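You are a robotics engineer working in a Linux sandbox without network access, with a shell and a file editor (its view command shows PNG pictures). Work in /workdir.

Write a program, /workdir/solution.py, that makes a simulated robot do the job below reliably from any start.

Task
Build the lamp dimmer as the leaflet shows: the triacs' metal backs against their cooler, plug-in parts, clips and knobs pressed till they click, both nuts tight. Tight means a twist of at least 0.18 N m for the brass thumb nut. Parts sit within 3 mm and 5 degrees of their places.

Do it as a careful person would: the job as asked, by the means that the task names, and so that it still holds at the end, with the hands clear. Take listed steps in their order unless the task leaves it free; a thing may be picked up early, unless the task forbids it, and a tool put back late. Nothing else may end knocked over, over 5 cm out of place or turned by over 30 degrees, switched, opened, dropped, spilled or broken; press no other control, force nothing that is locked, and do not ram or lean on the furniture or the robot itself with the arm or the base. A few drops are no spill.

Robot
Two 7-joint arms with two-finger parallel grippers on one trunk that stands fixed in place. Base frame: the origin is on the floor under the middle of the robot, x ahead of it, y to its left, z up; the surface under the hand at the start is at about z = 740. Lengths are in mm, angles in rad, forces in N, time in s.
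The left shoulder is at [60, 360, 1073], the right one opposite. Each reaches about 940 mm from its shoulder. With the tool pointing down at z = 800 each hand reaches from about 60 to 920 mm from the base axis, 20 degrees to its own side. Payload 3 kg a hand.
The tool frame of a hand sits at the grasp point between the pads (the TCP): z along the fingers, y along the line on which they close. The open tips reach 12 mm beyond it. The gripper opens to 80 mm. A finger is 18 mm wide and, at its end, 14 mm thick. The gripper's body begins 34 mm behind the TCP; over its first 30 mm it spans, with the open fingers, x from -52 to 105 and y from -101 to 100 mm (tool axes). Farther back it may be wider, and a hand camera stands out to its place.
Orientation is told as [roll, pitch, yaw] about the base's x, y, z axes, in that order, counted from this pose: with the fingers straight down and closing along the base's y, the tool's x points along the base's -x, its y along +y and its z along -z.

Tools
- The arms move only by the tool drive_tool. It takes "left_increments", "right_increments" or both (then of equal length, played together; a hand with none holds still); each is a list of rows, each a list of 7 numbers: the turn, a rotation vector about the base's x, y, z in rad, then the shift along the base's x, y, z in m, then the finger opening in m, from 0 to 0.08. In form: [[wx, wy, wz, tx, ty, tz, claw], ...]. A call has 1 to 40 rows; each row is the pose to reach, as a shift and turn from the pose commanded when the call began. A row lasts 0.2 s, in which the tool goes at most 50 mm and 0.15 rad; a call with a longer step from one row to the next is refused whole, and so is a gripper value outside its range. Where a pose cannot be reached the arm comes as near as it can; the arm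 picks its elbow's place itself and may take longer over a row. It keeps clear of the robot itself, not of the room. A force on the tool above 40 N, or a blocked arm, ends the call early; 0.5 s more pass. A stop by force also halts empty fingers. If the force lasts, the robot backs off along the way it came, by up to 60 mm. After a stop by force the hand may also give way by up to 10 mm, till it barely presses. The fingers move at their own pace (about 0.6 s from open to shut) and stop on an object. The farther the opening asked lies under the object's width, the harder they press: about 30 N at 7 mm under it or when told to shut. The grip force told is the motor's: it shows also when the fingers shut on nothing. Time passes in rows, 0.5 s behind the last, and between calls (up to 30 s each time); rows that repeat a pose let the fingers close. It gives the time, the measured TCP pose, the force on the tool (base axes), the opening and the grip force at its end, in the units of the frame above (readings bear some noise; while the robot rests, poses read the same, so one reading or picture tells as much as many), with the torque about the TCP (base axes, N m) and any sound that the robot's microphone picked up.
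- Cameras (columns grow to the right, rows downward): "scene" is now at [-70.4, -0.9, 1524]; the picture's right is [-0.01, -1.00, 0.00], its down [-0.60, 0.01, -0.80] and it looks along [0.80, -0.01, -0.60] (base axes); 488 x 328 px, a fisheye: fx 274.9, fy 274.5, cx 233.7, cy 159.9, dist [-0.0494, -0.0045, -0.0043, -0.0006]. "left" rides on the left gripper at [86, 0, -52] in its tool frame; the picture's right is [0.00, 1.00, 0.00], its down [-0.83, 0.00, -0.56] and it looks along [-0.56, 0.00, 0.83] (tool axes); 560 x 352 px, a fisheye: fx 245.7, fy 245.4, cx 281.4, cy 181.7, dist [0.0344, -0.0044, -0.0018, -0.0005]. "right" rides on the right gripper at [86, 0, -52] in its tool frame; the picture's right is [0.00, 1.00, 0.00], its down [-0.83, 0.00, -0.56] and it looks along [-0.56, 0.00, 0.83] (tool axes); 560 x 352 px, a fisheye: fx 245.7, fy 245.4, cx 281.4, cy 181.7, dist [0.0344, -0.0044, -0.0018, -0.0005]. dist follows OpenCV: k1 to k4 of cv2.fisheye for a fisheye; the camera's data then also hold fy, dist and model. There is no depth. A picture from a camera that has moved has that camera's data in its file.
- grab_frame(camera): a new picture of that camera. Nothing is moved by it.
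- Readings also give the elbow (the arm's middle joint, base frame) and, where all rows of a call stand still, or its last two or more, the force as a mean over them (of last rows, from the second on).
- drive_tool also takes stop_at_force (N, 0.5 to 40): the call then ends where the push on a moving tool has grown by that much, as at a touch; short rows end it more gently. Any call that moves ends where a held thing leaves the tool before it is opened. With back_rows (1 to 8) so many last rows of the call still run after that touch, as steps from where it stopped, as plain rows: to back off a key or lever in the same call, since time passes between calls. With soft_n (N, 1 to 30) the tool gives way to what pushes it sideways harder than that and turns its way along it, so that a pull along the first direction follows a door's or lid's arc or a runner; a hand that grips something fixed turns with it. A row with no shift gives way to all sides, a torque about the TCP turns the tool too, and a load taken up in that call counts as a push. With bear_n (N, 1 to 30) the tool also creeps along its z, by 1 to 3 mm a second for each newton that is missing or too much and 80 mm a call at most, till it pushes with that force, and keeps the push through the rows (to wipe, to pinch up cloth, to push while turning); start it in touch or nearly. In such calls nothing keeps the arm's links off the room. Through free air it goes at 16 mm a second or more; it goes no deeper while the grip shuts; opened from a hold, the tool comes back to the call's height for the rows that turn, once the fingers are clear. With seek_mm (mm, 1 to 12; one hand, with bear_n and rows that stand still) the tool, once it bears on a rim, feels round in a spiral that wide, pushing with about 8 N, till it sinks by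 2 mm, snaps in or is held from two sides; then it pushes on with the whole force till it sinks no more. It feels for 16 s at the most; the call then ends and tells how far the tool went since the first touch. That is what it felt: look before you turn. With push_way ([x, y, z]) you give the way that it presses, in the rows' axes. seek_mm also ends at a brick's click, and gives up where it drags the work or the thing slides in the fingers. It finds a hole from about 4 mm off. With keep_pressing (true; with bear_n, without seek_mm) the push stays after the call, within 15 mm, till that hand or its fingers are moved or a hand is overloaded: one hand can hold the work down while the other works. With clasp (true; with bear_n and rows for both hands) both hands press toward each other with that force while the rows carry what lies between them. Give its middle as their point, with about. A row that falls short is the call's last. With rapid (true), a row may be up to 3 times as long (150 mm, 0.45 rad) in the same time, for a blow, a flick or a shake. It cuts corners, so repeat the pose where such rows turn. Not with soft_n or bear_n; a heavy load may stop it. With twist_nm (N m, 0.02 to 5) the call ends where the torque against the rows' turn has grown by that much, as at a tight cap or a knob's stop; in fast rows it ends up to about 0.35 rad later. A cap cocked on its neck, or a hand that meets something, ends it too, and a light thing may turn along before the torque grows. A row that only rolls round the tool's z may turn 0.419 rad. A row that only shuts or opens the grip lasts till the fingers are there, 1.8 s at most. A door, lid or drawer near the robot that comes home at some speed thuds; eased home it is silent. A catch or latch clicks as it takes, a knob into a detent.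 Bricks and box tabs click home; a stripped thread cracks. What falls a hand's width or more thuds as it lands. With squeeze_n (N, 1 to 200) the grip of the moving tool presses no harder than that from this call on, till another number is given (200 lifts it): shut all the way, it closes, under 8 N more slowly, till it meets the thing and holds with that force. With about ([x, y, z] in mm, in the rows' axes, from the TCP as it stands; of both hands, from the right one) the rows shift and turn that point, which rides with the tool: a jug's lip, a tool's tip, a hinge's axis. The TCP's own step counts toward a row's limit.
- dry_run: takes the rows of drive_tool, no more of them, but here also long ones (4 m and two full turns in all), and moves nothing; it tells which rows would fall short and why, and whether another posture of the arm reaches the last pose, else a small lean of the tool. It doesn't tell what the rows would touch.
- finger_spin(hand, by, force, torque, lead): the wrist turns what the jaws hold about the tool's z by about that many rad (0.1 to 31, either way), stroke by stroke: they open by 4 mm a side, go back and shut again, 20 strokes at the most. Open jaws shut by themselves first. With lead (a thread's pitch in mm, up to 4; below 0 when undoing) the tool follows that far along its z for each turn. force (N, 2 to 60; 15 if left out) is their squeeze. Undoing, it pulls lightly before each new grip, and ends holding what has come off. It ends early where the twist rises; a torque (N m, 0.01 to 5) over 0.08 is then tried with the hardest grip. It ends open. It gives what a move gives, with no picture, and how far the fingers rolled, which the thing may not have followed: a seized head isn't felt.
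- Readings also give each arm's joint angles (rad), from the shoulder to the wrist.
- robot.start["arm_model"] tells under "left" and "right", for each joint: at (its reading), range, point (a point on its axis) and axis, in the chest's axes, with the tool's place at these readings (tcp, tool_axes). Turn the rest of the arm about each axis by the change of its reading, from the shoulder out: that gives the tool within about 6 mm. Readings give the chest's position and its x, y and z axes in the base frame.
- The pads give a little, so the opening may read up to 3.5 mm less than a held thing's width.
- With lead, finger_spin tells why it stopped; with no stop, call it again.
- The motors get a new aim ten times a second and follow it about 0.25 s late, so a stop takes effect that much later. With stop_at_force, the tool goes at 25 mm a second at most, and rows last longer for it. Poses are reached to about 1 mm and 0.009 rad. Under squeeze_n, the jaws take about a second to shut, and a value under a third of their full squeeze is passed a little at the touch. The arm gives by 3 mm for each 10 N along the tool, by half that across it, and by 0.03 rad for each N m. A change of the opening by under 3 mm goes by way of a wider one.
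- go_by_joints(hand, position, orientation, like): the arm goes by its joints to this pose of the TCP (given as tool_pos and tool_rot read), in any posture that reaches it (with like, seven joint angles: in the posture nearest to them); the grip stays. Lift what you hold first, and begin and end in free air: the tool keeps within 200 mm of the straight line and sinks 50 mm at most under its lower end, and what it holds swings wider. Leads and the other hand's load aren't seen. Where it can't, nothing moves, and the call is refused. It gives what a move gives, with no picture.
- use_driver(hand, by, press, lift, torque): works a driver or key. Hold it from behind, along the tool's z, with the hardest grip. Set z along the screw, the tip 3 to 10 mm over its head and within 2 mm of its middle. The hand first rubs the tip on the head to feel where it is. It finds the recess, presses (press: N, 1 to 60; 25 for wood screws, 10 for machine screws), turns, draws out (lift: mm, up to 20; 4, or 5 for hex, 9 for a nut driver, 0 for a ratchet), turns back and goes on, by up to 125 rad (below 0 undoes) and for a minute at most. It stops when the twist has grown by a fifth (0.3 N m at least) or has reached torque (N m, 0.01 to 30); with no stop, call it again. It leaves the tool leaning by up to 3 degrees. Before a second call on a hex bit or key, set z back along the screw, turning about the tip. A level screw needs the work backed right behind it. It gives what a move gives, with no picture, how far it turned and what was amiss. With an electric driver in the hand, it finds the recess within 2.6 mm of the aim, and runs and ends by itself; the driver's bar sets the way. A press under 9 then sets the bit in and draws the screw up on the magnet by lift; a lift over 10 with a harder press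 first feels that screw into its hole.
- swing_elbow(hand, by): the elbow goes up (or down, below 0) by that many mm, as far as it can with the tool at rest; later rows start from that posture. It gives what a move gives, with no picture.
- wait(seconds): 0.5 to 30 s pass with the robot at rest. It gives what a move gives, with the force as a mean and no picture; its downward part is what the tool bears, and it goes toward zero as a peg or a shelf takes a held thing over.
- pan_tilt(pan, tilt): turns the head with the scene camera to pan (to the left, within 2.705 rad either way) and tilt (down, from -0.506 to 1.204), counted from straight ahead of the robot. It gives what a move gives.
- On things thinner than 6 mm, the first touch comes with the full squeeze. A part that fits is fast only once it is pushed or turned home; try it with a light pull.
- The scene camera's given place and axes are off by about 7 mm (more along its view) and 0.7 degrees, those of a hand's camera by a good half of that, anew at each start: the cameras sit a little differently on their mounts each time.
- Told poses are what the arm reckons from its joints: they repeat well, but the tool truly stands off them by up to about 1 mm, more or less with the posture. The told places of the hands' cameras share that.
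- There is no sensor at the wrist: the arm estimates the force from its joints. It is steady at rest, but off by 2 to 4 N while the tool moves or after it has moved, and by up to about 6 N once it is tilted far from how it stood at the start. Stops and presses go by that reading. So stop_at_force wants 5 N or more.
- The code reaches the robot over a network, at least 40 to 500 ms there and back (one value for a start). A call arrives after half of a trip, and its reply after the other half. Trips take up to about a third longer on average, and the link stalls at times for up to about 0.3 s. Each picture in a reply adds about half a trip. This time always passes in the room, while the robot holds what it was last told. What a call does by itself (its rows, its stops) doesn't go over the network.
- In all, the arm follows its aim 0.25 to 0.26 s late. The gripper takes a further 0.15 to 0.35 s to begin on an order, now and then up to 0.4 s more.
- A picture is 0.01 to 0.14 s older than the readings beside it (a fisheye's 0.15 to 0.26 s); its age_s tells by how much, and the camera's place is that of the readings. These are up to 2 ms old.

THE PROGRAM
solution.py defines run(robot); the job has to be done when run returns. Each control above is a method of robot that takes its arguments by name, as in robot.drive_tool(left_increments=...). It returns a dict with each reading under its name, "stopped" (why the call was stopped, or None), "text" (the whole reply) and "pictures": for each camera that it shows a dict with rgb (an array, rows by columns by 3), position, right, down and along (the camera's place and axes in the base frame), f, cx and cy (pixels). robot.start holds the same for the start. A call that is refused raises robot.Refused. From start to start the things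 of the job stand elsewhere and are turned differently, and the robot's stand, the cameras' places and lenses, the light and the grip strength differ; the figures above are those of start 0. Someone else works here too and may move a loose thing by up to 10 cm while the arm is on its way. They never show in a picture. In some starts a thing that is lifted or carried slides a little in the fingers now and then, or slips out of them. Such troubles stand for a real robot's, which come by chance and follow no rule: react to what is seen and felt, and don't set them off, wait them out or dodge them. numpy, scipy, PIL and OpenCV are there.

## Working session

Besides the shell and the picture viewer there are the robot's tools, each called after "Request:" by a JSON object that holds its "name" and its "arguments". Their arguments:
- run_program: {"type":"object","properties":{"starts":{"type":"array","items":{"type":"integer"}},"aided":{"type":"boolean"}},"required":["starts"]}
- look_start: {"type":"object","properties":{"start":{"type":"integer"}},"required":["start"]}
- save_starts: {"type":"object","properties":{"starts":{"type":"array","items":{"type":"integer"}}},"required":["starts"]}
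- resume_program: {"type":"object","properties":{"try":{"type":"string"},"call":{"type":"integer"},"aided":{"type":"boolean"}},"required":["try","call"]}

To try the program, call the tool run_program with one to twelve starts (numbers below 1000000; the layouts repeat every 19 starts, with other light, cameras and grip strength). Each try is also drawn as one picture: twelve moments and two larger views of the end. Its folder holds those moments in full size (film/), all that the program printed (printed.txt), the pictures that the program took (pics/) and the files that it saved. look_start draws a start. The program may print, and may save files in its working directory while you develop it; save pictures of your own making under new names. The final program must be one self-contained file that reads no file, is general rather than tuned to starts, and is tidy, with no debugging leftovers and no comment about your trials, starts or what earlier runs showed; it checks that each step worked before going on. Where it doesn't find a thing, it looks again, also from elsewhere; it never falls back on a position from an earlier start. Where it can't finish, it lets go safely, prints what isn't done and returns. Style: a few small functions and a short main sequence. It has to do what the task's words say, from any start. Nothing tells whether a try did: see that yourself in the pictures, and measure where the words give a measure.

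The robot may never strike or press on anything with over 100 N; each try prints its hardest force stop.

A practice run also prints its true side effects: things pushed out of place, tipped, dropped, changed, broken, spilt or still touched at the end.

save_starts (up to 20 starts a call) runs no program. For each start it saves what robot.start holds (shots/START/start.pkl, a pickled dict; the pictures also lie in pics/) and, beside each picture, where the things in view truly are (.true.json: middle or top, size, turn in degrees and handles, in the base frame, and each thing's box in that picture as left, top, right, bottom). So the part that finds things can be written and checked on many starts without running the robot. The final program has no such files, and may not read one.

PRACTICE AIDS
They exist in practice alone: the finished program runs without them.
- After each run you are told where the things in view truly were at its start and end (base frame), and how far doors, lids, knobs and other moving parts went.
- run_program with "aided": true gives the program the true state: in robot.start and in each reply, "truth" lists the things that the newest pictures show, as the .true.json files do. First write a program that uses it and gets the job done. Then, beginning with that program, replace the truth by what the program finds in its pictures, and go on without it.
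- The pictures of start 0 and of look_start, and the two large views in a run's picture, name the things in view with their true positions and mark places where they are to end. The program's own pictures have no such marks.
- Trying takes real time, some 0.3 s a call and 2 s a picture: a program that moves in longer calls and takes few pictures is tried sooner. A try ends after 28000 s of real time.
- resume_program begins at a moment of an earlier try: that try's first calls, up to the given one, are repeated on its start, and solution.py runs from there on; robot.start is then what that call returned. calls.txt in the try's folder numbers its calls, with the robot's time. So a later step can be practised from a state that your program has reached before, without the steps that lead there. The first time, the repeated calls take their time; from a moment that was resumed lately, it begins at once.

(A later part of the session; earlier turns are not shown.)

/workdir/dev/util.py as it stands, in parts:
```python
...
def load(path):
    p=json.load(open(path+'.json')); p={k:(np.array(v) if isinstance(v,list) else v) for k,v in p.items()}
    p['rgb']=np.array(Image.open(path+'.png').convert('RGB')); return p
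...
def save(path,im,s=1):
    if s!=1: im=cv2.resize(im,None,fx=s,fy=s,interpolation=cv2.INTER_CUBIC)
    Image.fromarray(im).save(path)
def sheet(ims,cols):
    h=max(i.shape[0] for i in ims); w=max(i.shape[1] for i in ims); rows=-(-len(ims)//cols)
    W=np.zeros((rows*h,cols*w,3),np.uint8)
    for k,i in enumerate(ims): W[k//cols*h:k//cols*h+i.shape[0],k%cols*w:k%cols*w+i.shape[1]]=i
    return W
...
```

View /workdir/tmp/a.png

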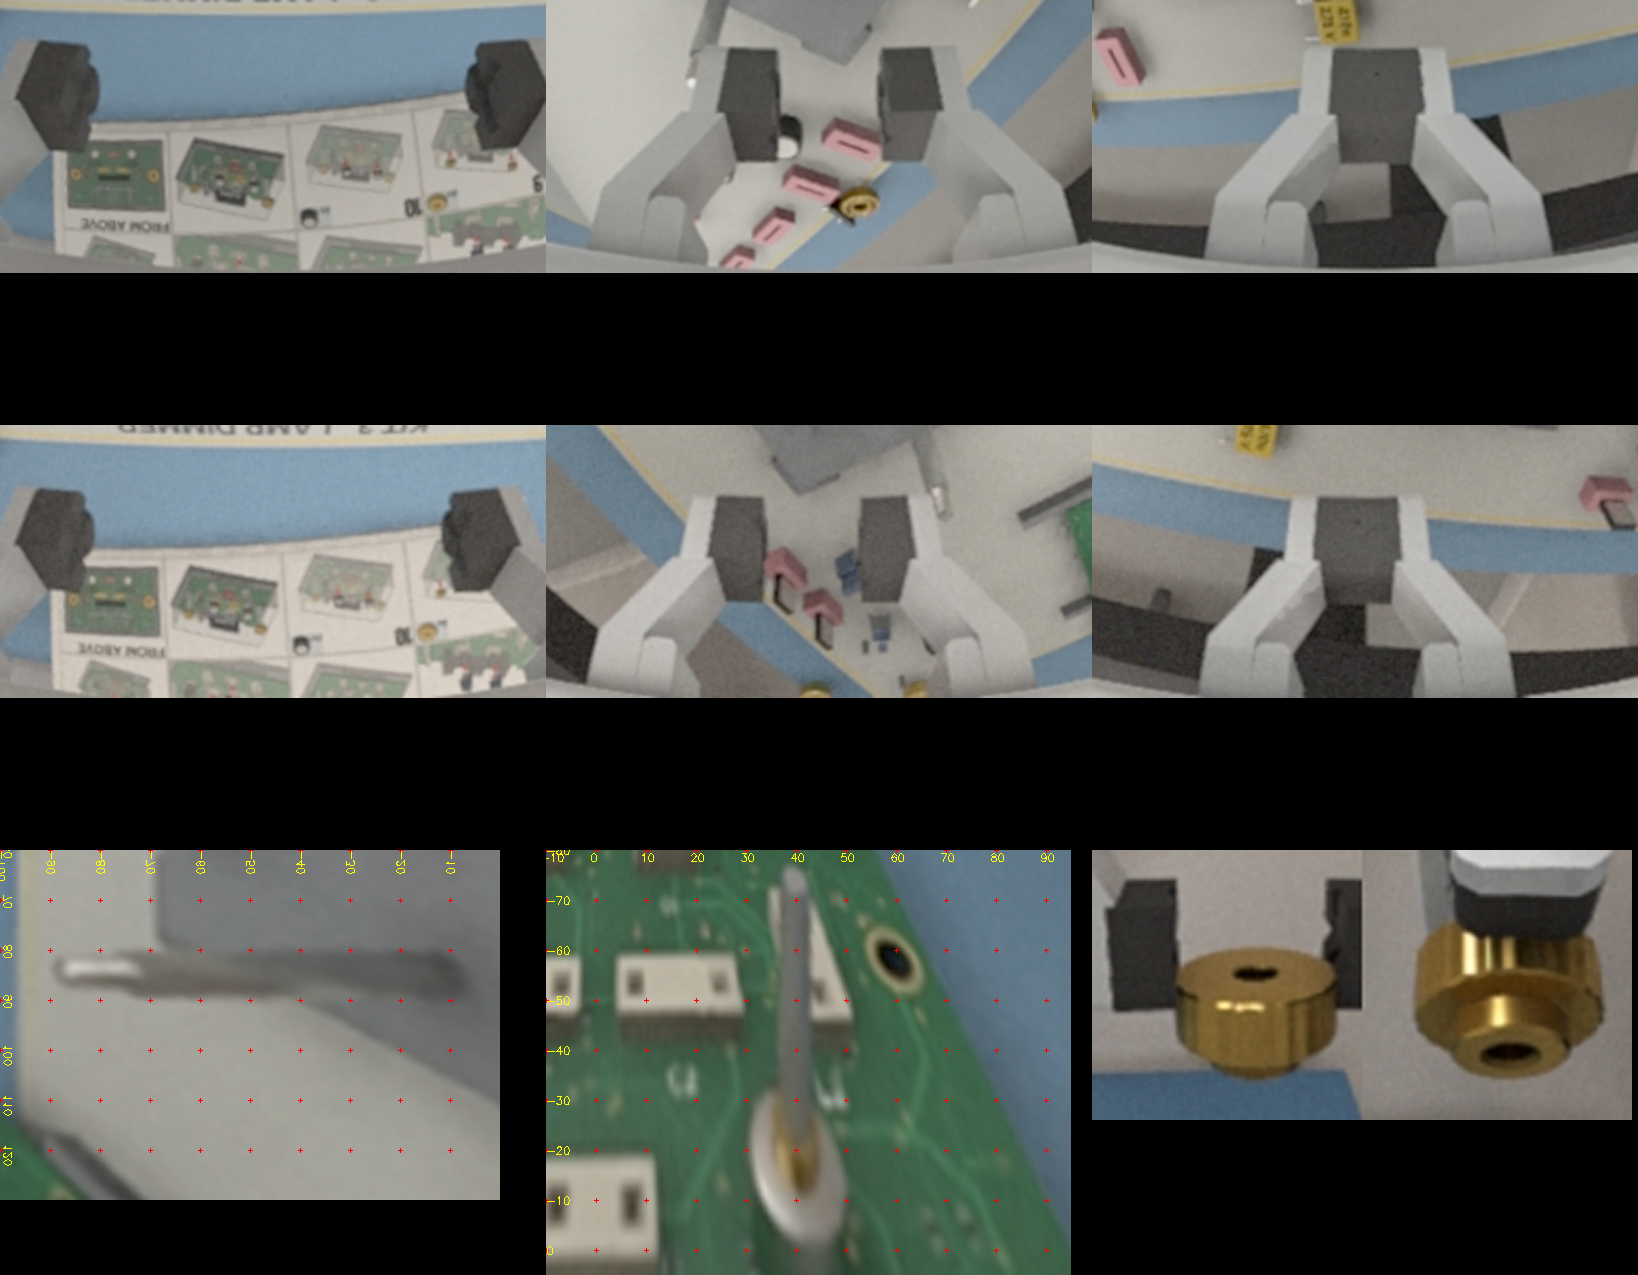

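```bash
cd /workdir && ls && ls dev runs shots | head -100
```

```text
dev
pics
runs
shots
solution.py
start0
tmp
dev:
ba.py
kin0.py
rob0.py
util.py
v5.py

runs:
002_start18
003_start18
004_start0
005_start18
006_start18
007_start11
008_start14

shots:
0
1
10
11
12
13
14
15
16
17
18
2
3
4
5
6
7
8
9
```

```bash
cd /workdir && cat dev/util.py dev/rob0.py dev/kin0.py dev/ba.py && cat solution.py
```

```text
import json, numpy as np, cv2, pickle
from PIL import Image
def load(path):
    p=json.load(open(path+'.json')); p={k:(np.array(v) if isinstance(v,list) else v) for k,v in p.items()}
    p['rgb']=np.array(Image.open(path+'.png').convert('RGB')); return p
def camR(p):
    R=np.array([p['right'],p['down'],p['along']],float).T
    u,_,vt=np.linalg.svd(R); return u@vt
def project(p,X):
    c=(np.asarray(X,float)-p['position'])@camR(p)
    r=np.hypot(c[...,0],c[...,1]); th=np.arctan2(r,c[...,2]); k=p['dist']; t2=th*th
    d=th*(1+t2*(k[0]+t2*(k[1]+t2*(k[2]+t2*k[3]))))/np.maximum(r,1e-9)
    return np.stack([p['cx']+p['f']*d*c[...,0],p['cy']+p['fy']*d*c[...,1]],-1)
def ray(p,uv):
    uv=np.asarray(uv,float); a=(uv[...,0]-p['cx'])/p['f']; b=(uv[...,1]-p['cy'])/p['fy']
    d=np.hypot(a,b); th=d.copy(); k=p['dist']
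    for _ in range(8):
        t2=th*th; th=d/(1+t2*(k[0]+t2*(k[1]+t2*(k[2]+t2*k[3]))))
    s=np.sin(th)/np.maximum(d,1e-9)
    return np.stack([a*s,b*s,np.cos(th)],-1)@camR(p).T
def onz(p,uv,z):
    r=ray(p,uv); return p['position']+r*((z-p['position'][2])/r[...,2:3])
def tri(obs):
    A=np.zeros((3,3)); b=np.zeros(3)
    for p,uv in obs:
        r=ray(p,uv); M=np.eye(3)-np.outer(r,r); A+=M; b+=M@p['position']
    X=np.linalg.solve(A,b); return X,[np.round(project(p,X)-uv,1) for p,uv in obs]
def plane_view(p,o,ex,ey,w,h,res):
    u,v=np.meshgrid(np.arange(int(w/res))*res,np.arange(int(h/res))*res)
    X=np.asarray(o,float)+u[...,None]*np.asarray(ex,float)+v[...,None]*np.asarray(ey,float)
    m=project(p,X).astype(np.float32)
    return cv2.remap(p['rgb'],m[...,0],m[...,1],cv2.INTER_CUBIC)
def save(path,im,s=1):
    if s!=1: im=cv2.resize(im,None,fx=s,fy=s,interpolation=cv2.INTER_CUBIC)
    Image.fromarray(im).save(path)
def sheet(ims,cols):
    h=max(i.shape[0] for i in ims); w=max(i.shape[1] for i in ims); rows=-(-len(ims)//cols)
    W=np.zeros((rows*h,cols*w,3),np.uint8)
    for k,i in enumerate(ims): W[k//cols*h:k//cols*h+i.shape[0],k%cols*w:k%cols*w+i.shape[1]]=i
    return W
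def gridded(p,o,ex,ey,x0,x1,y0,y1,res,step=10,gamma=.7):
    o=np.asarray(o,float); ex=np.asarray(ex,float); ey=np.asarray(ey,float)
    im=plane_view(p,o+ex*x0+ey*y0,ex,ey,x1-x0,y1-y0,res); im=(255*(im/255)**gamma).astype(np.uint8)
    for u in range(int(np.ceil(x0/step))*step,int(x1),step):
        cv2.putText(im,str(u),(int((u-x0)/res)-6,11),0,.36,(255,255,0))
        for v in range(int(np.ceil(y0/step))*step,int(y1),step):
            cv2.drawMarker(im,(int(round((u-x0)/res)),int(round((v-y0)/res))),(255,0,0),cv2.MARKER_CROSS,5)
    for v in range(int(np.ceil(y0/step))*step,int(y1),step): cv2.putText(im,str(v),(0,int((v-y0)/res)+4),0,.36,(255,255,0))
    return im
import numpy as np
from scipy.spatial.transform import Rotation as Rot
R0=np.diag([-1.,1.,-1.])
CAM_T=np.array([86.,0,-52]); 
CAM_R=np.array([[0,1,0],[-0.827,0,-0.562],[-0.562,0,0.827]]).T
def rot(ax,deg): return Rot.from_euler(ax,deg,degrees=True).as_matrix()
def down(yaw=0,pitch=0,roll=0): return rot('z',yaw)@rot('y',pitch)@rot('x',roll)@R0
class Arm:
    def __init__(s,robot,side):
        s.robot=robot; s.side=side; s.read(robot.start); s.p=s.mp.copy(); s.R=s.mR.copy(); s.w=robot.start[side+'_width']
    def read(s,r):
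        s.r=r; s.mp=np.array(r[s.side+'_tool_pos']); s.mR=Rot.from_euler('xyz',r[s.side+'_tool_rot']).as_matrix()@R0
    def move(s,p=None,R=None,w=None,step=45,rstep=0.14,hold=0,**kw):
        p=s.p if p is None else np.array(p,float); R=s.R if R is None else R; w=s.w if w is None else w
        rv=Rot.from_matrix(R@s.R.T).as_rotvec(); d=p-s.p
        n=int(max(1,np.ceil(np.linalg.norm(d)/step),np.ceil(np.linalg.norm(rv)/rstep)))
        rows=[[*(rv*k/n),*(d*k/n/1000),w/1000] for k in range(1,n+1)]; rows+=[rows[-1]]*hold
        r=s.robot.drive_tool(**{s.side+'_increments':[[float(v) for v in x] for x in rows]},**kw)
        s.read(r); s.w=w
        if r['stopped']: print('STOP',r['stopped']); s.p=s.mp.copy(); s.R=s.mR.copy()
        else: s.p=p; s.R=R
        return r
    def cam_at(s,pos,R):
        return s.move(np.array(pos)-R@CAM_T,R,hold=2)
CHEST=np.array([0,0,1073.])
def expm(axis,a):
    K=np.array([[0,-axis[2],axis[1]],[axis[2],0,-axis[0]],[-axis[1],axis[0],0]])
    return np.eye(3)+np.sin(a)*K+(1-np.cos(a))*K@K
class Chain:
    def __init__(s,m):
        s.at=np.array(m['at']); s.lim=np.array(m['range']); s.pt=np.array(m['point'])+CHEST
        s.ax=np.array(m['axis']); s.ax/=np.linalg.norm(s.ax,axis=1)[:,None]
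        s.tcp=np.array(m['tcp'])+CHEST; u,_,v=np.linalg.svd(np.array(m['tool_axes']).T); s.R=u@v
    def fk(s,q):
        R=np.eye(3); t=np.zeros(3); P=[];A=[]
        for p,a,d in zip(s.pt,s.ax,q-s.at):
            P.append(R@p+t); A.append(R@a); E=expm(a,d); t=t+R@(p-E@p); R=R@E
        return R@s.tcp+t,R@s.R,np.array(P),np.array(A)
    def ik(s,p,R,q0):
        q=np.array(q0,float); ref=np.array([0,0,0,2.,0,1.1,-.8]); W=np.array([.05,.02,1,.02,.05,.05,.01])
        for i in range(60):
            fp,fR,P,A=s.fk(q)
            e=np.r_[(p-fp)/300,Rot.from_matrix(R@fR.T).as_rotvec()]
            J=np.vstack([np.cross(A,fp-P).T/300,A.T])
            over=np.maximum(q-(s.lim[:,1]-.3),0)+np.minimum(q-(s.lim[:,0]+.3),0)
            Wd=W+10*(over!=0); g=W*(ref-q)-10*over; k=1e-3
            dq=np.linalg.solve(J.T@J+k*np.diag(Wd)+1e-4*np.eye(7),J.T@e+k*g)
            dq*=min(1,.4/np.abs(dq).max()); q=np.clip(q+dq,s.lim[:,0]+.03,s.lim[:,1]-.03)
            if np.abs(dq).max()<1e-3: break
        return q,np.linalg.norm(e)
def goto(arm,p,R):
    if not hasattr(arm,'ch'): arm.ch=Chain(arm.robot.start['arm_model'][arm.side])
    q0=np.array(arm.r[arm.side+'_joint angles']); best=None
    for q7 in (q0[6],-2.6,-.8,1.):
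        q,e=arm.ch.ik(np.array(p,float),R,np.r_[q0[:2],0,q0[3],0,1.1,q7])
        c=e*100+np.abs(q-q0).sum()*.1+abs(q[2])
        if best is None or c<best[0]: best=(c,q,e)
    _,q,e=best
    r=arm.robot.go_by_joints(hand=arm.side,position=[float(v) for v in p],orientation=Rot.from_matrix(R@R0.T).as_euler('xyz').tolist(),like=q.tolist())
    arm.read(r); arm.p=np.array(p,float); arm.R=R
    if e>.002 or r['stopped']: print('goto',arm.side,np.round(p),'e %.4f'%e,q.round(2),(np.array(r[arm.side+'_joint angles'])-q).round(2),(arm.mp-p).round(1),np.degrees(Rot.from_matrix(arm.mR@R.T).magnitude()).round(2),r['time'],r['stopped'] or '')
    return r
import sys,glob; sys.path.insert(0,'dev')
from util import *
from scipy.optimize import least_squares
from scipy.spatial.transform import Rotation as Rot
def loadrun(d):
    fs=sorted(glob.glob(d+'/pics/*.png'))[3:]; log=json.load(open(d+'/log.json'))
    P=[]
    for f,l in zip(fs,log):
        p=load(f[:-4]); p.update(name=l['name'],cam=l['cam'],tp=np.array(l['p']),tR=np.array(l['R']),w=l['w'],file=f); P.append(p)
    return P
def fix(p,c):
    q=dict(p); R=camR(p); q['position']=p['position']+R@c[:3]; R=R@Rot.from_rotvec(c[3:6]).as_matrix()
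    q['right'],q['down'],q['along']=R.T
    if len(c)>6: q['f']=p['f']*(1+c[6]); q['fy']=p['fy']*(1+c[6])
    return q
if __name__=='__main__':
    d=sys.argv[1]; P=[p for p in loadrun(d) if len(sys.argv)<3 or p['name']=='base']; sift=cv2.SIFT_create(contrastThreshold=.015)
    cal={'left':np.zeros(6),'right':np.zeros(6)}
    for it in range(2):
        F=[]
        for p in P:
            q=fix(p,cal[p['cam']]); r=ray(q,[280,150]); c=onz(q,[280,150],756); o=c-[200,200,0]
            im=cv2.cvtColor(plane_view(q,o,[0,1,0],[1,0,0],400,400,.6),cv2.COLOR_RGB2GRAY)
            k,de=sift.detectAndCompute(im,None); X=np.array([o+[a.pt[1]*.6,a.pt[0]*.6,0] for a in k]); uv=project(q,X)
            ok=(uv[:,1]>5)&(uv[:,1]<235)&(np.hypot(uv[:,0]-280,uv[:,1]-180)<250)&np.array([a.size<9 for a in k])
            F.append((X[ok],uv[ok],de[ok]))
        M=[]
        for i in range(len(P)):
            for j in range(i):
                if min(len(F[i][0]),len(F[j][0]))<5 or np.linalg.norm(P[i]['position']-P[j]['position'])<30: continue
                m=[a for a,b in cv2.BFMatcher().knnMatch(F[i][2],F[j][2],2) if a.distance<.7*b.distance and np.linalg.norm(F[i][0][a.queryIdx]-F[j][0][a.trainIdx])<25]
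                if len(m)>3: M.append((i,j,F[i][1][[a.queryIdx for a in m]],F[j][1][[a.trainIdx for a in m]]))
        def res(x):
            Q=[fix(p,x[:6] if p['cam']=='left' else x[6:12]) for p in P]; out=[]
            for i,j,a,b in M:
                ra=ray(Q[i],a); rb=ray(Q[j],b); n=np.cross(ra,rb); n/=np.linalg.norm(n,axis=1)[:,None]
                out.append(n@(Q[i]['position']-Q[j]['position']))
            return np.r_[np.concatenate(out),x[:3]*.1,x[6:9]*.1]
        s=least_squares(res,np.r_[cal['left'],cal['right']],loss='cauchy',f_scale=.5,x_scale=[1,1,1,.005,.005,.005]*2)
        cal={'left':s.x[:6],'right':s.x[6:12]}
        C=np.linalg.inv(s.jac.T@s.jac)
        print(len(s.fun),np.median(abs(s.fun)),s.x.round(4),(np.sqrt(np.diag(C))*.4).round(4))
    pickle.dump(cal,open(d+'/cal.pkl','wb'))
import numpy as np
from scipy.spatial.transform import Rotation as Rot
R0=np.diag([-1.,1.,-1.])
CAM_T=np.array([86.,0,-52]); 
CAM_R=np.array([[0,1,0],[-0.827,0,-0.562],[-0.562,0,0.827]]).T
def rot(ax,deg): return Rot.from_euler(ax,deg,degrees=True).as_matrix()
def down(yaw=0,pitch=0,roll=0): return rot('z',yaw)@rot('y',pitch)@rot('x',roll)@R0
class Arm:
    def __init__(s,robot,side):
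        s.robot=robot; s.side=side; s.read(robot.start); s.p=s.mp.copy(); s.R=s.mR.copy(); s.w=robot.start[side+'_width']
    def read(s,r):
        s.r=r; s.mp=np.array(r[s.side+'_tool_pos']); s.mR=Rot.from_euler('xyz',r[s.side+'_tool_rot']).as_matrix()@R0
    def move(s,p=None,R=None,w=None,step=45,rstep=0.14,hold=0,**kw):
        p=s.p if p is None else np.array(p,float); R=s.R if R is None else R; w=s.w if w is None else w
        rv=Rot.from_matrix(R@s.R.T).as_rotvec(); d=p-s.p
        n=int(max(1,np.ceil(np.linalg.norm(d)/step),np.ceil(np.linalg.norm(rv)/rstep)))
        rows=[[*(rv*k/n),*(d*k/n/1000),w/1000] for k in range(1,n+1)]; rows+=[rows[-1]]*hold
        r=s.robot.drive_tool(**{s.side+'_increments':[[float(v) for v in x] for x in rows]},**kw)
        s.read(r); s.w=w
        if r['stopped']: print('STOP',r['stopped']); s.p=s.mp.copy(); s.R=s.mR.copy()
        else: s.p=p; s.R=R
        return r
    def cam_at(s,pos,R):
        return s.move(np.array(pos)-R@CAM_T,R,hold=2)
CHEST=np.array([0,0,1073.])
def expm(axis,a):
    K=np.array([[0,-axis[2],axis[1]],[axis[2],0,-axis[0]],[-axis[1],axis[0],0]])
    return np.eye(3)+np.sin(a)*K+(1-np.cos(a))*K@K
class Chain:
    def __init__(s,m):
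        s.at=np.array(m['at']); s.lim=np.array(m['range']); s.pt=np.array(m['point'])+CHEST
        s.ax=np.array(m['axis']); s.ax/=np.linalg.norm(s.ax,axis=1)[:,None]
        s.tcp=np.array(m['tcp'])+CHEST; u,_,v=np.linalg.svd(np.array(m['tool_axes']).T); s.R=u@v
    def fk(s,q):
        R=np.eye(3); t=np.zeros(3); P=[];A=[]
        for p,a,d in zip(s.pt,s.ax,q-s.at):
            P.append(R@p+t); A.append(R@a); E=expm(a,d); t=t+R@(p-E@p); R=R@E
        return R@s.tcp+t,R@s.R,np.array(P),np.array(A)
    def ik(s,p,R,q0):
        q=np.array(q0,float); ref=np.array([0,0,0,2.,0,1.1,-.8]); W=np.array([.05,.02,1,.02,.05,.05,.01])
        for i in range(60):
            fp,fR,P,A=s.fk(q)
            e=np.r_[(p-fp)/300,Rot.from_matrix(R@fR.T).as_rotvec()]
            J=np.vstack([np.cross(A,fp-P).T/300,A.T])
            over=np.maximum(q-(s.lim[:,1]-.3),0)+np.minimum(q-(s.lim[:,0]+.3),0)
            Wd=W+10*(over!=0); g=W*(ref-q)-10*over; k=1e-3
            dq=np.linalg.solve(J.T@J+k*np.diag(Wd)+1e-4*np.eye(7),J.T@e+k*g)
            dq*=min(1,.4/np.abs(dq).max()); q=np.clip(q+dq,s.lim[:,0]+.03,s.lim[:,1]-.03)
            if np.abs(dq).max()<1e-3: break
        return q,np.linalg.norm(e)
def goto(arm,p,R):
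    if not hasattr(arm,'ch'): arm.ch=Chain(arm.robot.start['arm_model'][arm.side])
    q0=np.array(arm.r[arm.side+'_joint angles']); best=None
    for q7 in (q0[6],-2.6,-.8,1.):
        q,e=arm.ch.ik(np.array(p,float),R,np.r_[q0[:2],0,q0[3],0,1.1,q7])
        c=e*100+np.abs(q-q0).sum()*.1+abs(q[2])
        if best is None or c<best[0]: best=(c,q,e)
    _,q,e=best
    r=arm.robot.go_by_joints(hand=arm.side,position=[float(v) for v in p],orientation=Rot.from_matrix(R@R0.T).as_euler('xyz').tolist(),like=q.tolist())
    arm.read(r); arm.p=np.array(p,float); arm.R=R
    if e>.002 or r['stopped']: print('goto',arm.side,np.round(p),'e %.4f'%e,q.round(2),(np.array(r[arm.side+'_joint angles'])-q).round(2),(arm.mp-p).round(1),np.degrees(Rot.from_matrix(arm.mR@R.T).magnitude()).round(2),r['time'],r['stopped'] or '')
    return r
import json
def run(robot):
    L=Arm(robot,'left'); Rr=Arm(robot,'right')
    log=[]
    def view(A,name,target,dist,yaw,pitch,w=80,off=12):
        R=down(yaw,pitch); d=R@rot('y',off)@CAM_R[:,2]
        c=np.array(target)-d*dist; p=c-R@CAM_T
        goto(A,p,R); A.move(w=w,hold=3)
        robot.grab_frame(camera=A.side)
        log.append(dict(name=name,cam=A.side,p=A.mp.tolist(),R=A.mR.tolist(),w=A.r[A.side+'_width']))
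    def show(name,H,V,pos,yaw,w,sq,dz=15,dy=0):
        s=1 if V is L else -1
        home=[500,-s*220,1100]
        goto(H,[pos[0],pos[1],900],down(yaw)); H.move(w=w,hold=2)
        H.move(pos,hold=1,step=25)
        r=H.move(w=0,hold=6,squeeze_n=sq); print(name,r[H.side+'_width'],r[H.side+'_grip_force'])
        H.move([pos[0],pos[1],900],step=20)
        goto(H,home,down(0))
        H.move([500,-s*(15+dy),1100])
        H.move([500,-s*(5+dy),1052+dz])
        for y in [0,s*45,s*90,s*135,s*180]:
            H.move(R=down(y),hold=3)
            robot.grab_frame(camera=V.side)
            log.append(dict(name=name,cam=V.side,p=H.mp.tolist(),R=H.mR.tolist(),w=H.r[H.side+'_width']))
        H.move([500,-s*(15+dy),1100],down(s*90)); H.move(R=down(0))
        H.move([500,-s*(15+dy),1055+dz],down(0,0,s*50),hold=3)
        robot.grab_frame(camera=V.side)
        log.append(dict(name=name,cam=V.side,p=H.mp.tolist(),R=H.mR.tolist(),w=H.r[H.side+'_width']))
        H.move(home); 
        goto(H,[pos[0],pos[1],900],down(yaw))
        H.move(np.array(pos)+[0,0,.7],step=20)
        H.move(w=w,hold=3); H.move([pos[0],pos[1],900])
    C=np.array([605,65,760.])
    goto(L,[500,350,1050],down(0))
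    for yaw,pitch,dist,w in [(0,0,240,80),(0,22,170,60),(60,10,200,40),(120,10,200,20),(170,10,200,0),(-70,10,200,80),(0,-20,260,80)]:
        view(Rr,'base',C,dist,yaw,pitch,w)
    view(Rr,'cooler',[551,-240,775],120,0,22); view(Rr,'cooler',[551,-240,775],150,90,0); view(Rr,'cooler',[551,-240,775],150,170,0);
    view(Rr,'clip',[550,-120,770],110,0,22); view(Rr,'clip',[550,-120,770],150,90,0)
    goto(Rr,[500,-350,1050],down(0))
    for yaw,pitch,dist,w in [(0,0,240,80),(0,22,170,60),(-60,10,200,40),(-120,10,200,20),(-170,10,200,0),(70,10,200,80),(0,-20,260,80)]:
        view(L,'base',C,dist,yaw,pitch,w)
    r=goto(L,[500,200,985],down(90,90))
    L.move([500,15,985])
    show('clip',Rr,L,[550,-95,783],90,30,15,18,-10)
    show('cooler',Rr,L,[551,-240,795],90,50,30,25,15)
    json.dump(log,open('log.json','w'))
```

```bash
cd /workdir && ls shots/0 shots/0/pics start0/pics && python3 -c "
import json
t=json.load(open('shots/0/pics/000_scene.true.json'))
print(type(t))
for x in (t if isinstance(t,list) else t.get('things',t)): print(x)
" ; python3 - <<'E'
import sys; sys.path.insert(0,'/workdir/dev')
from util import *
import glob
ims=[]
for s in [0,3,7,11]:
    for c in ['scene','left','right']:
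        f=glob.glob(f'/workdir/shots/{s}/pics/*_{c}.png')[0]
        ims.append(np.array(Image.open(f).convert('RGB')))
save('/workdir/tmp/a.png',sheet(ims,3))
E
```

```text
shots/0:
pics
start.pkl

shots/0/pics:
000_left.json
000_left.png
000_left.true.json
000_right.json
000_right.png
000_right.true.json
000_scene.json
000_scene.png
000_scene.true.json

start0/pics:
000_left.json
000_left.png
000_right.json
000_right.png
000_scene.json
000_scene.png
<class 'dict'>
{'name': 'dimmer board', 'centre': [826.0, -248.0, 795.0], 'size': [190.0, 120.0, 75.0], 'yaw': -62.0, 'tilt': 0, 'foot_top_z': [758.0, 833.0], 'box': [261, 163, 310, 194]}
{'name': 'triac cooler', 'centre': [663.0, -258.0, 760.0], 'size': [92.0, 24.0, 43.0], 'yaw': 5.0, 'tilt': 90, 'foot_top_z': [748.0, 772.0], 'box': [287, 193, 303, 215]}
{'name': 'dimmer cover', 'centre': [842.0, 322.0, 794.0], 'size': [206.0, 136.0, 93.0], 'yaw': 176.0, 'tilt': 0, 'foot_top_z': [748.0, 841.0], 'box': [133, 152, 176, 193]}
{'name': 'power triac', 'centre': [590.0, -145.0, 766.0], 'size': [16.0, 5.0, 33.0], 'yaw': -90.0, 'tilt': 0, 'foot_top_z': [750.0, 783.0]}
{'name': 'power triac', 'centre': [590.0, -190.0, 766.0], 'size': [16.0, 5.0, 33.0], 'yaw': -90.0, 'tilt': 0, 'foot_top_z': [750.0, 783.0]}
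{'name': 'spring clip', 'centre': [625.0, -113.0, 761.0], 'size': [14.0, 14.0, 26.0], 'yaw': 64.0, 'tilt': 0, 'foot_top_z': [748.0, 773.0]}
{'name': 'spring clip', 'centre': [672.0, -184.0, 761.0], 'size': [14.0, 14.0, 26.0], 'yaw': -136.0, 'tilt': 0, 'foot_top_z': [748.0, 773.0]}
{'name': 'ring choke', 'centre': [810.0, -66.0, 755.0], 'size': [15.0, 28.0, 37.0], 'yaw': -47.0, 'tilt': 93, 'foot_top_z': [746.0, 764.0]}
{'name': 'ring choke', 'centre': [558.0, 356.0, 755.0], 'size': [15.0, 28.0, 37.0], 'yaw': -94.0, 'tilt': 93, 'foot_top_z': [746.0, 764.0], 'box': [129, 220, 140, 228]}
{'name': 'mains capacitor', 'centre': [566.0, 306.0, 753.0], 'size': [26.0, 10.0, 27.0], 'yaw': 152.0, 'tilt': 90, 'foot_top_z': [748.0, 758.0]}
{'name': 'mains capacitor', 'centre': [597.0, 107.0, 753.0], 'size': [26.0, 10.0, 27.0], 'yaw': -104.0, 'tilt': 90, 'foot_top_z': [748.0, 758.0]}
{'name': 'plug-in fuse', 'centre': [604.0, 380.0, 753.0], 'size': [24.0, 10.0, 26.0], 'yaw': -115.0, 'tilt': 90, 'foot_top_z': [748.0, 758.0]}
{'name': 'brass thumb nut', 'centre': [566.0, -258.0, 755.0], 'size': [26.0, 26.0, 15.0], 'yaw': -106.0, 'tilt': 0, 'foot_top_z': [748.0, 763.0]}
{'name': 'brass thumb nut', 'centre': [574.0, -375.0, 749.0], 'size': [26.0, 26.0, 15.0], 'yaw': 111.0, 'tilt': 11, 'foot_top_z': [738.0, 759.0]}
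{'name': 'dimmer knob', 'centre': [653.0, 175.0, 756.0], 'size': [23.0, 23.0, 17.0], 'yaw': -90.0, 'tilt': 0, 'foot_top_z': [748.0, 765.0]}
{'name': 'dimmer knob', 'centre': [621.0, 260.0, 756.0], 'size': [23.0, 23.0, 17.0], 'yaw': -13.0, 'tilt': 0, 'foot_top_z': [748.0, 765.0]}
```

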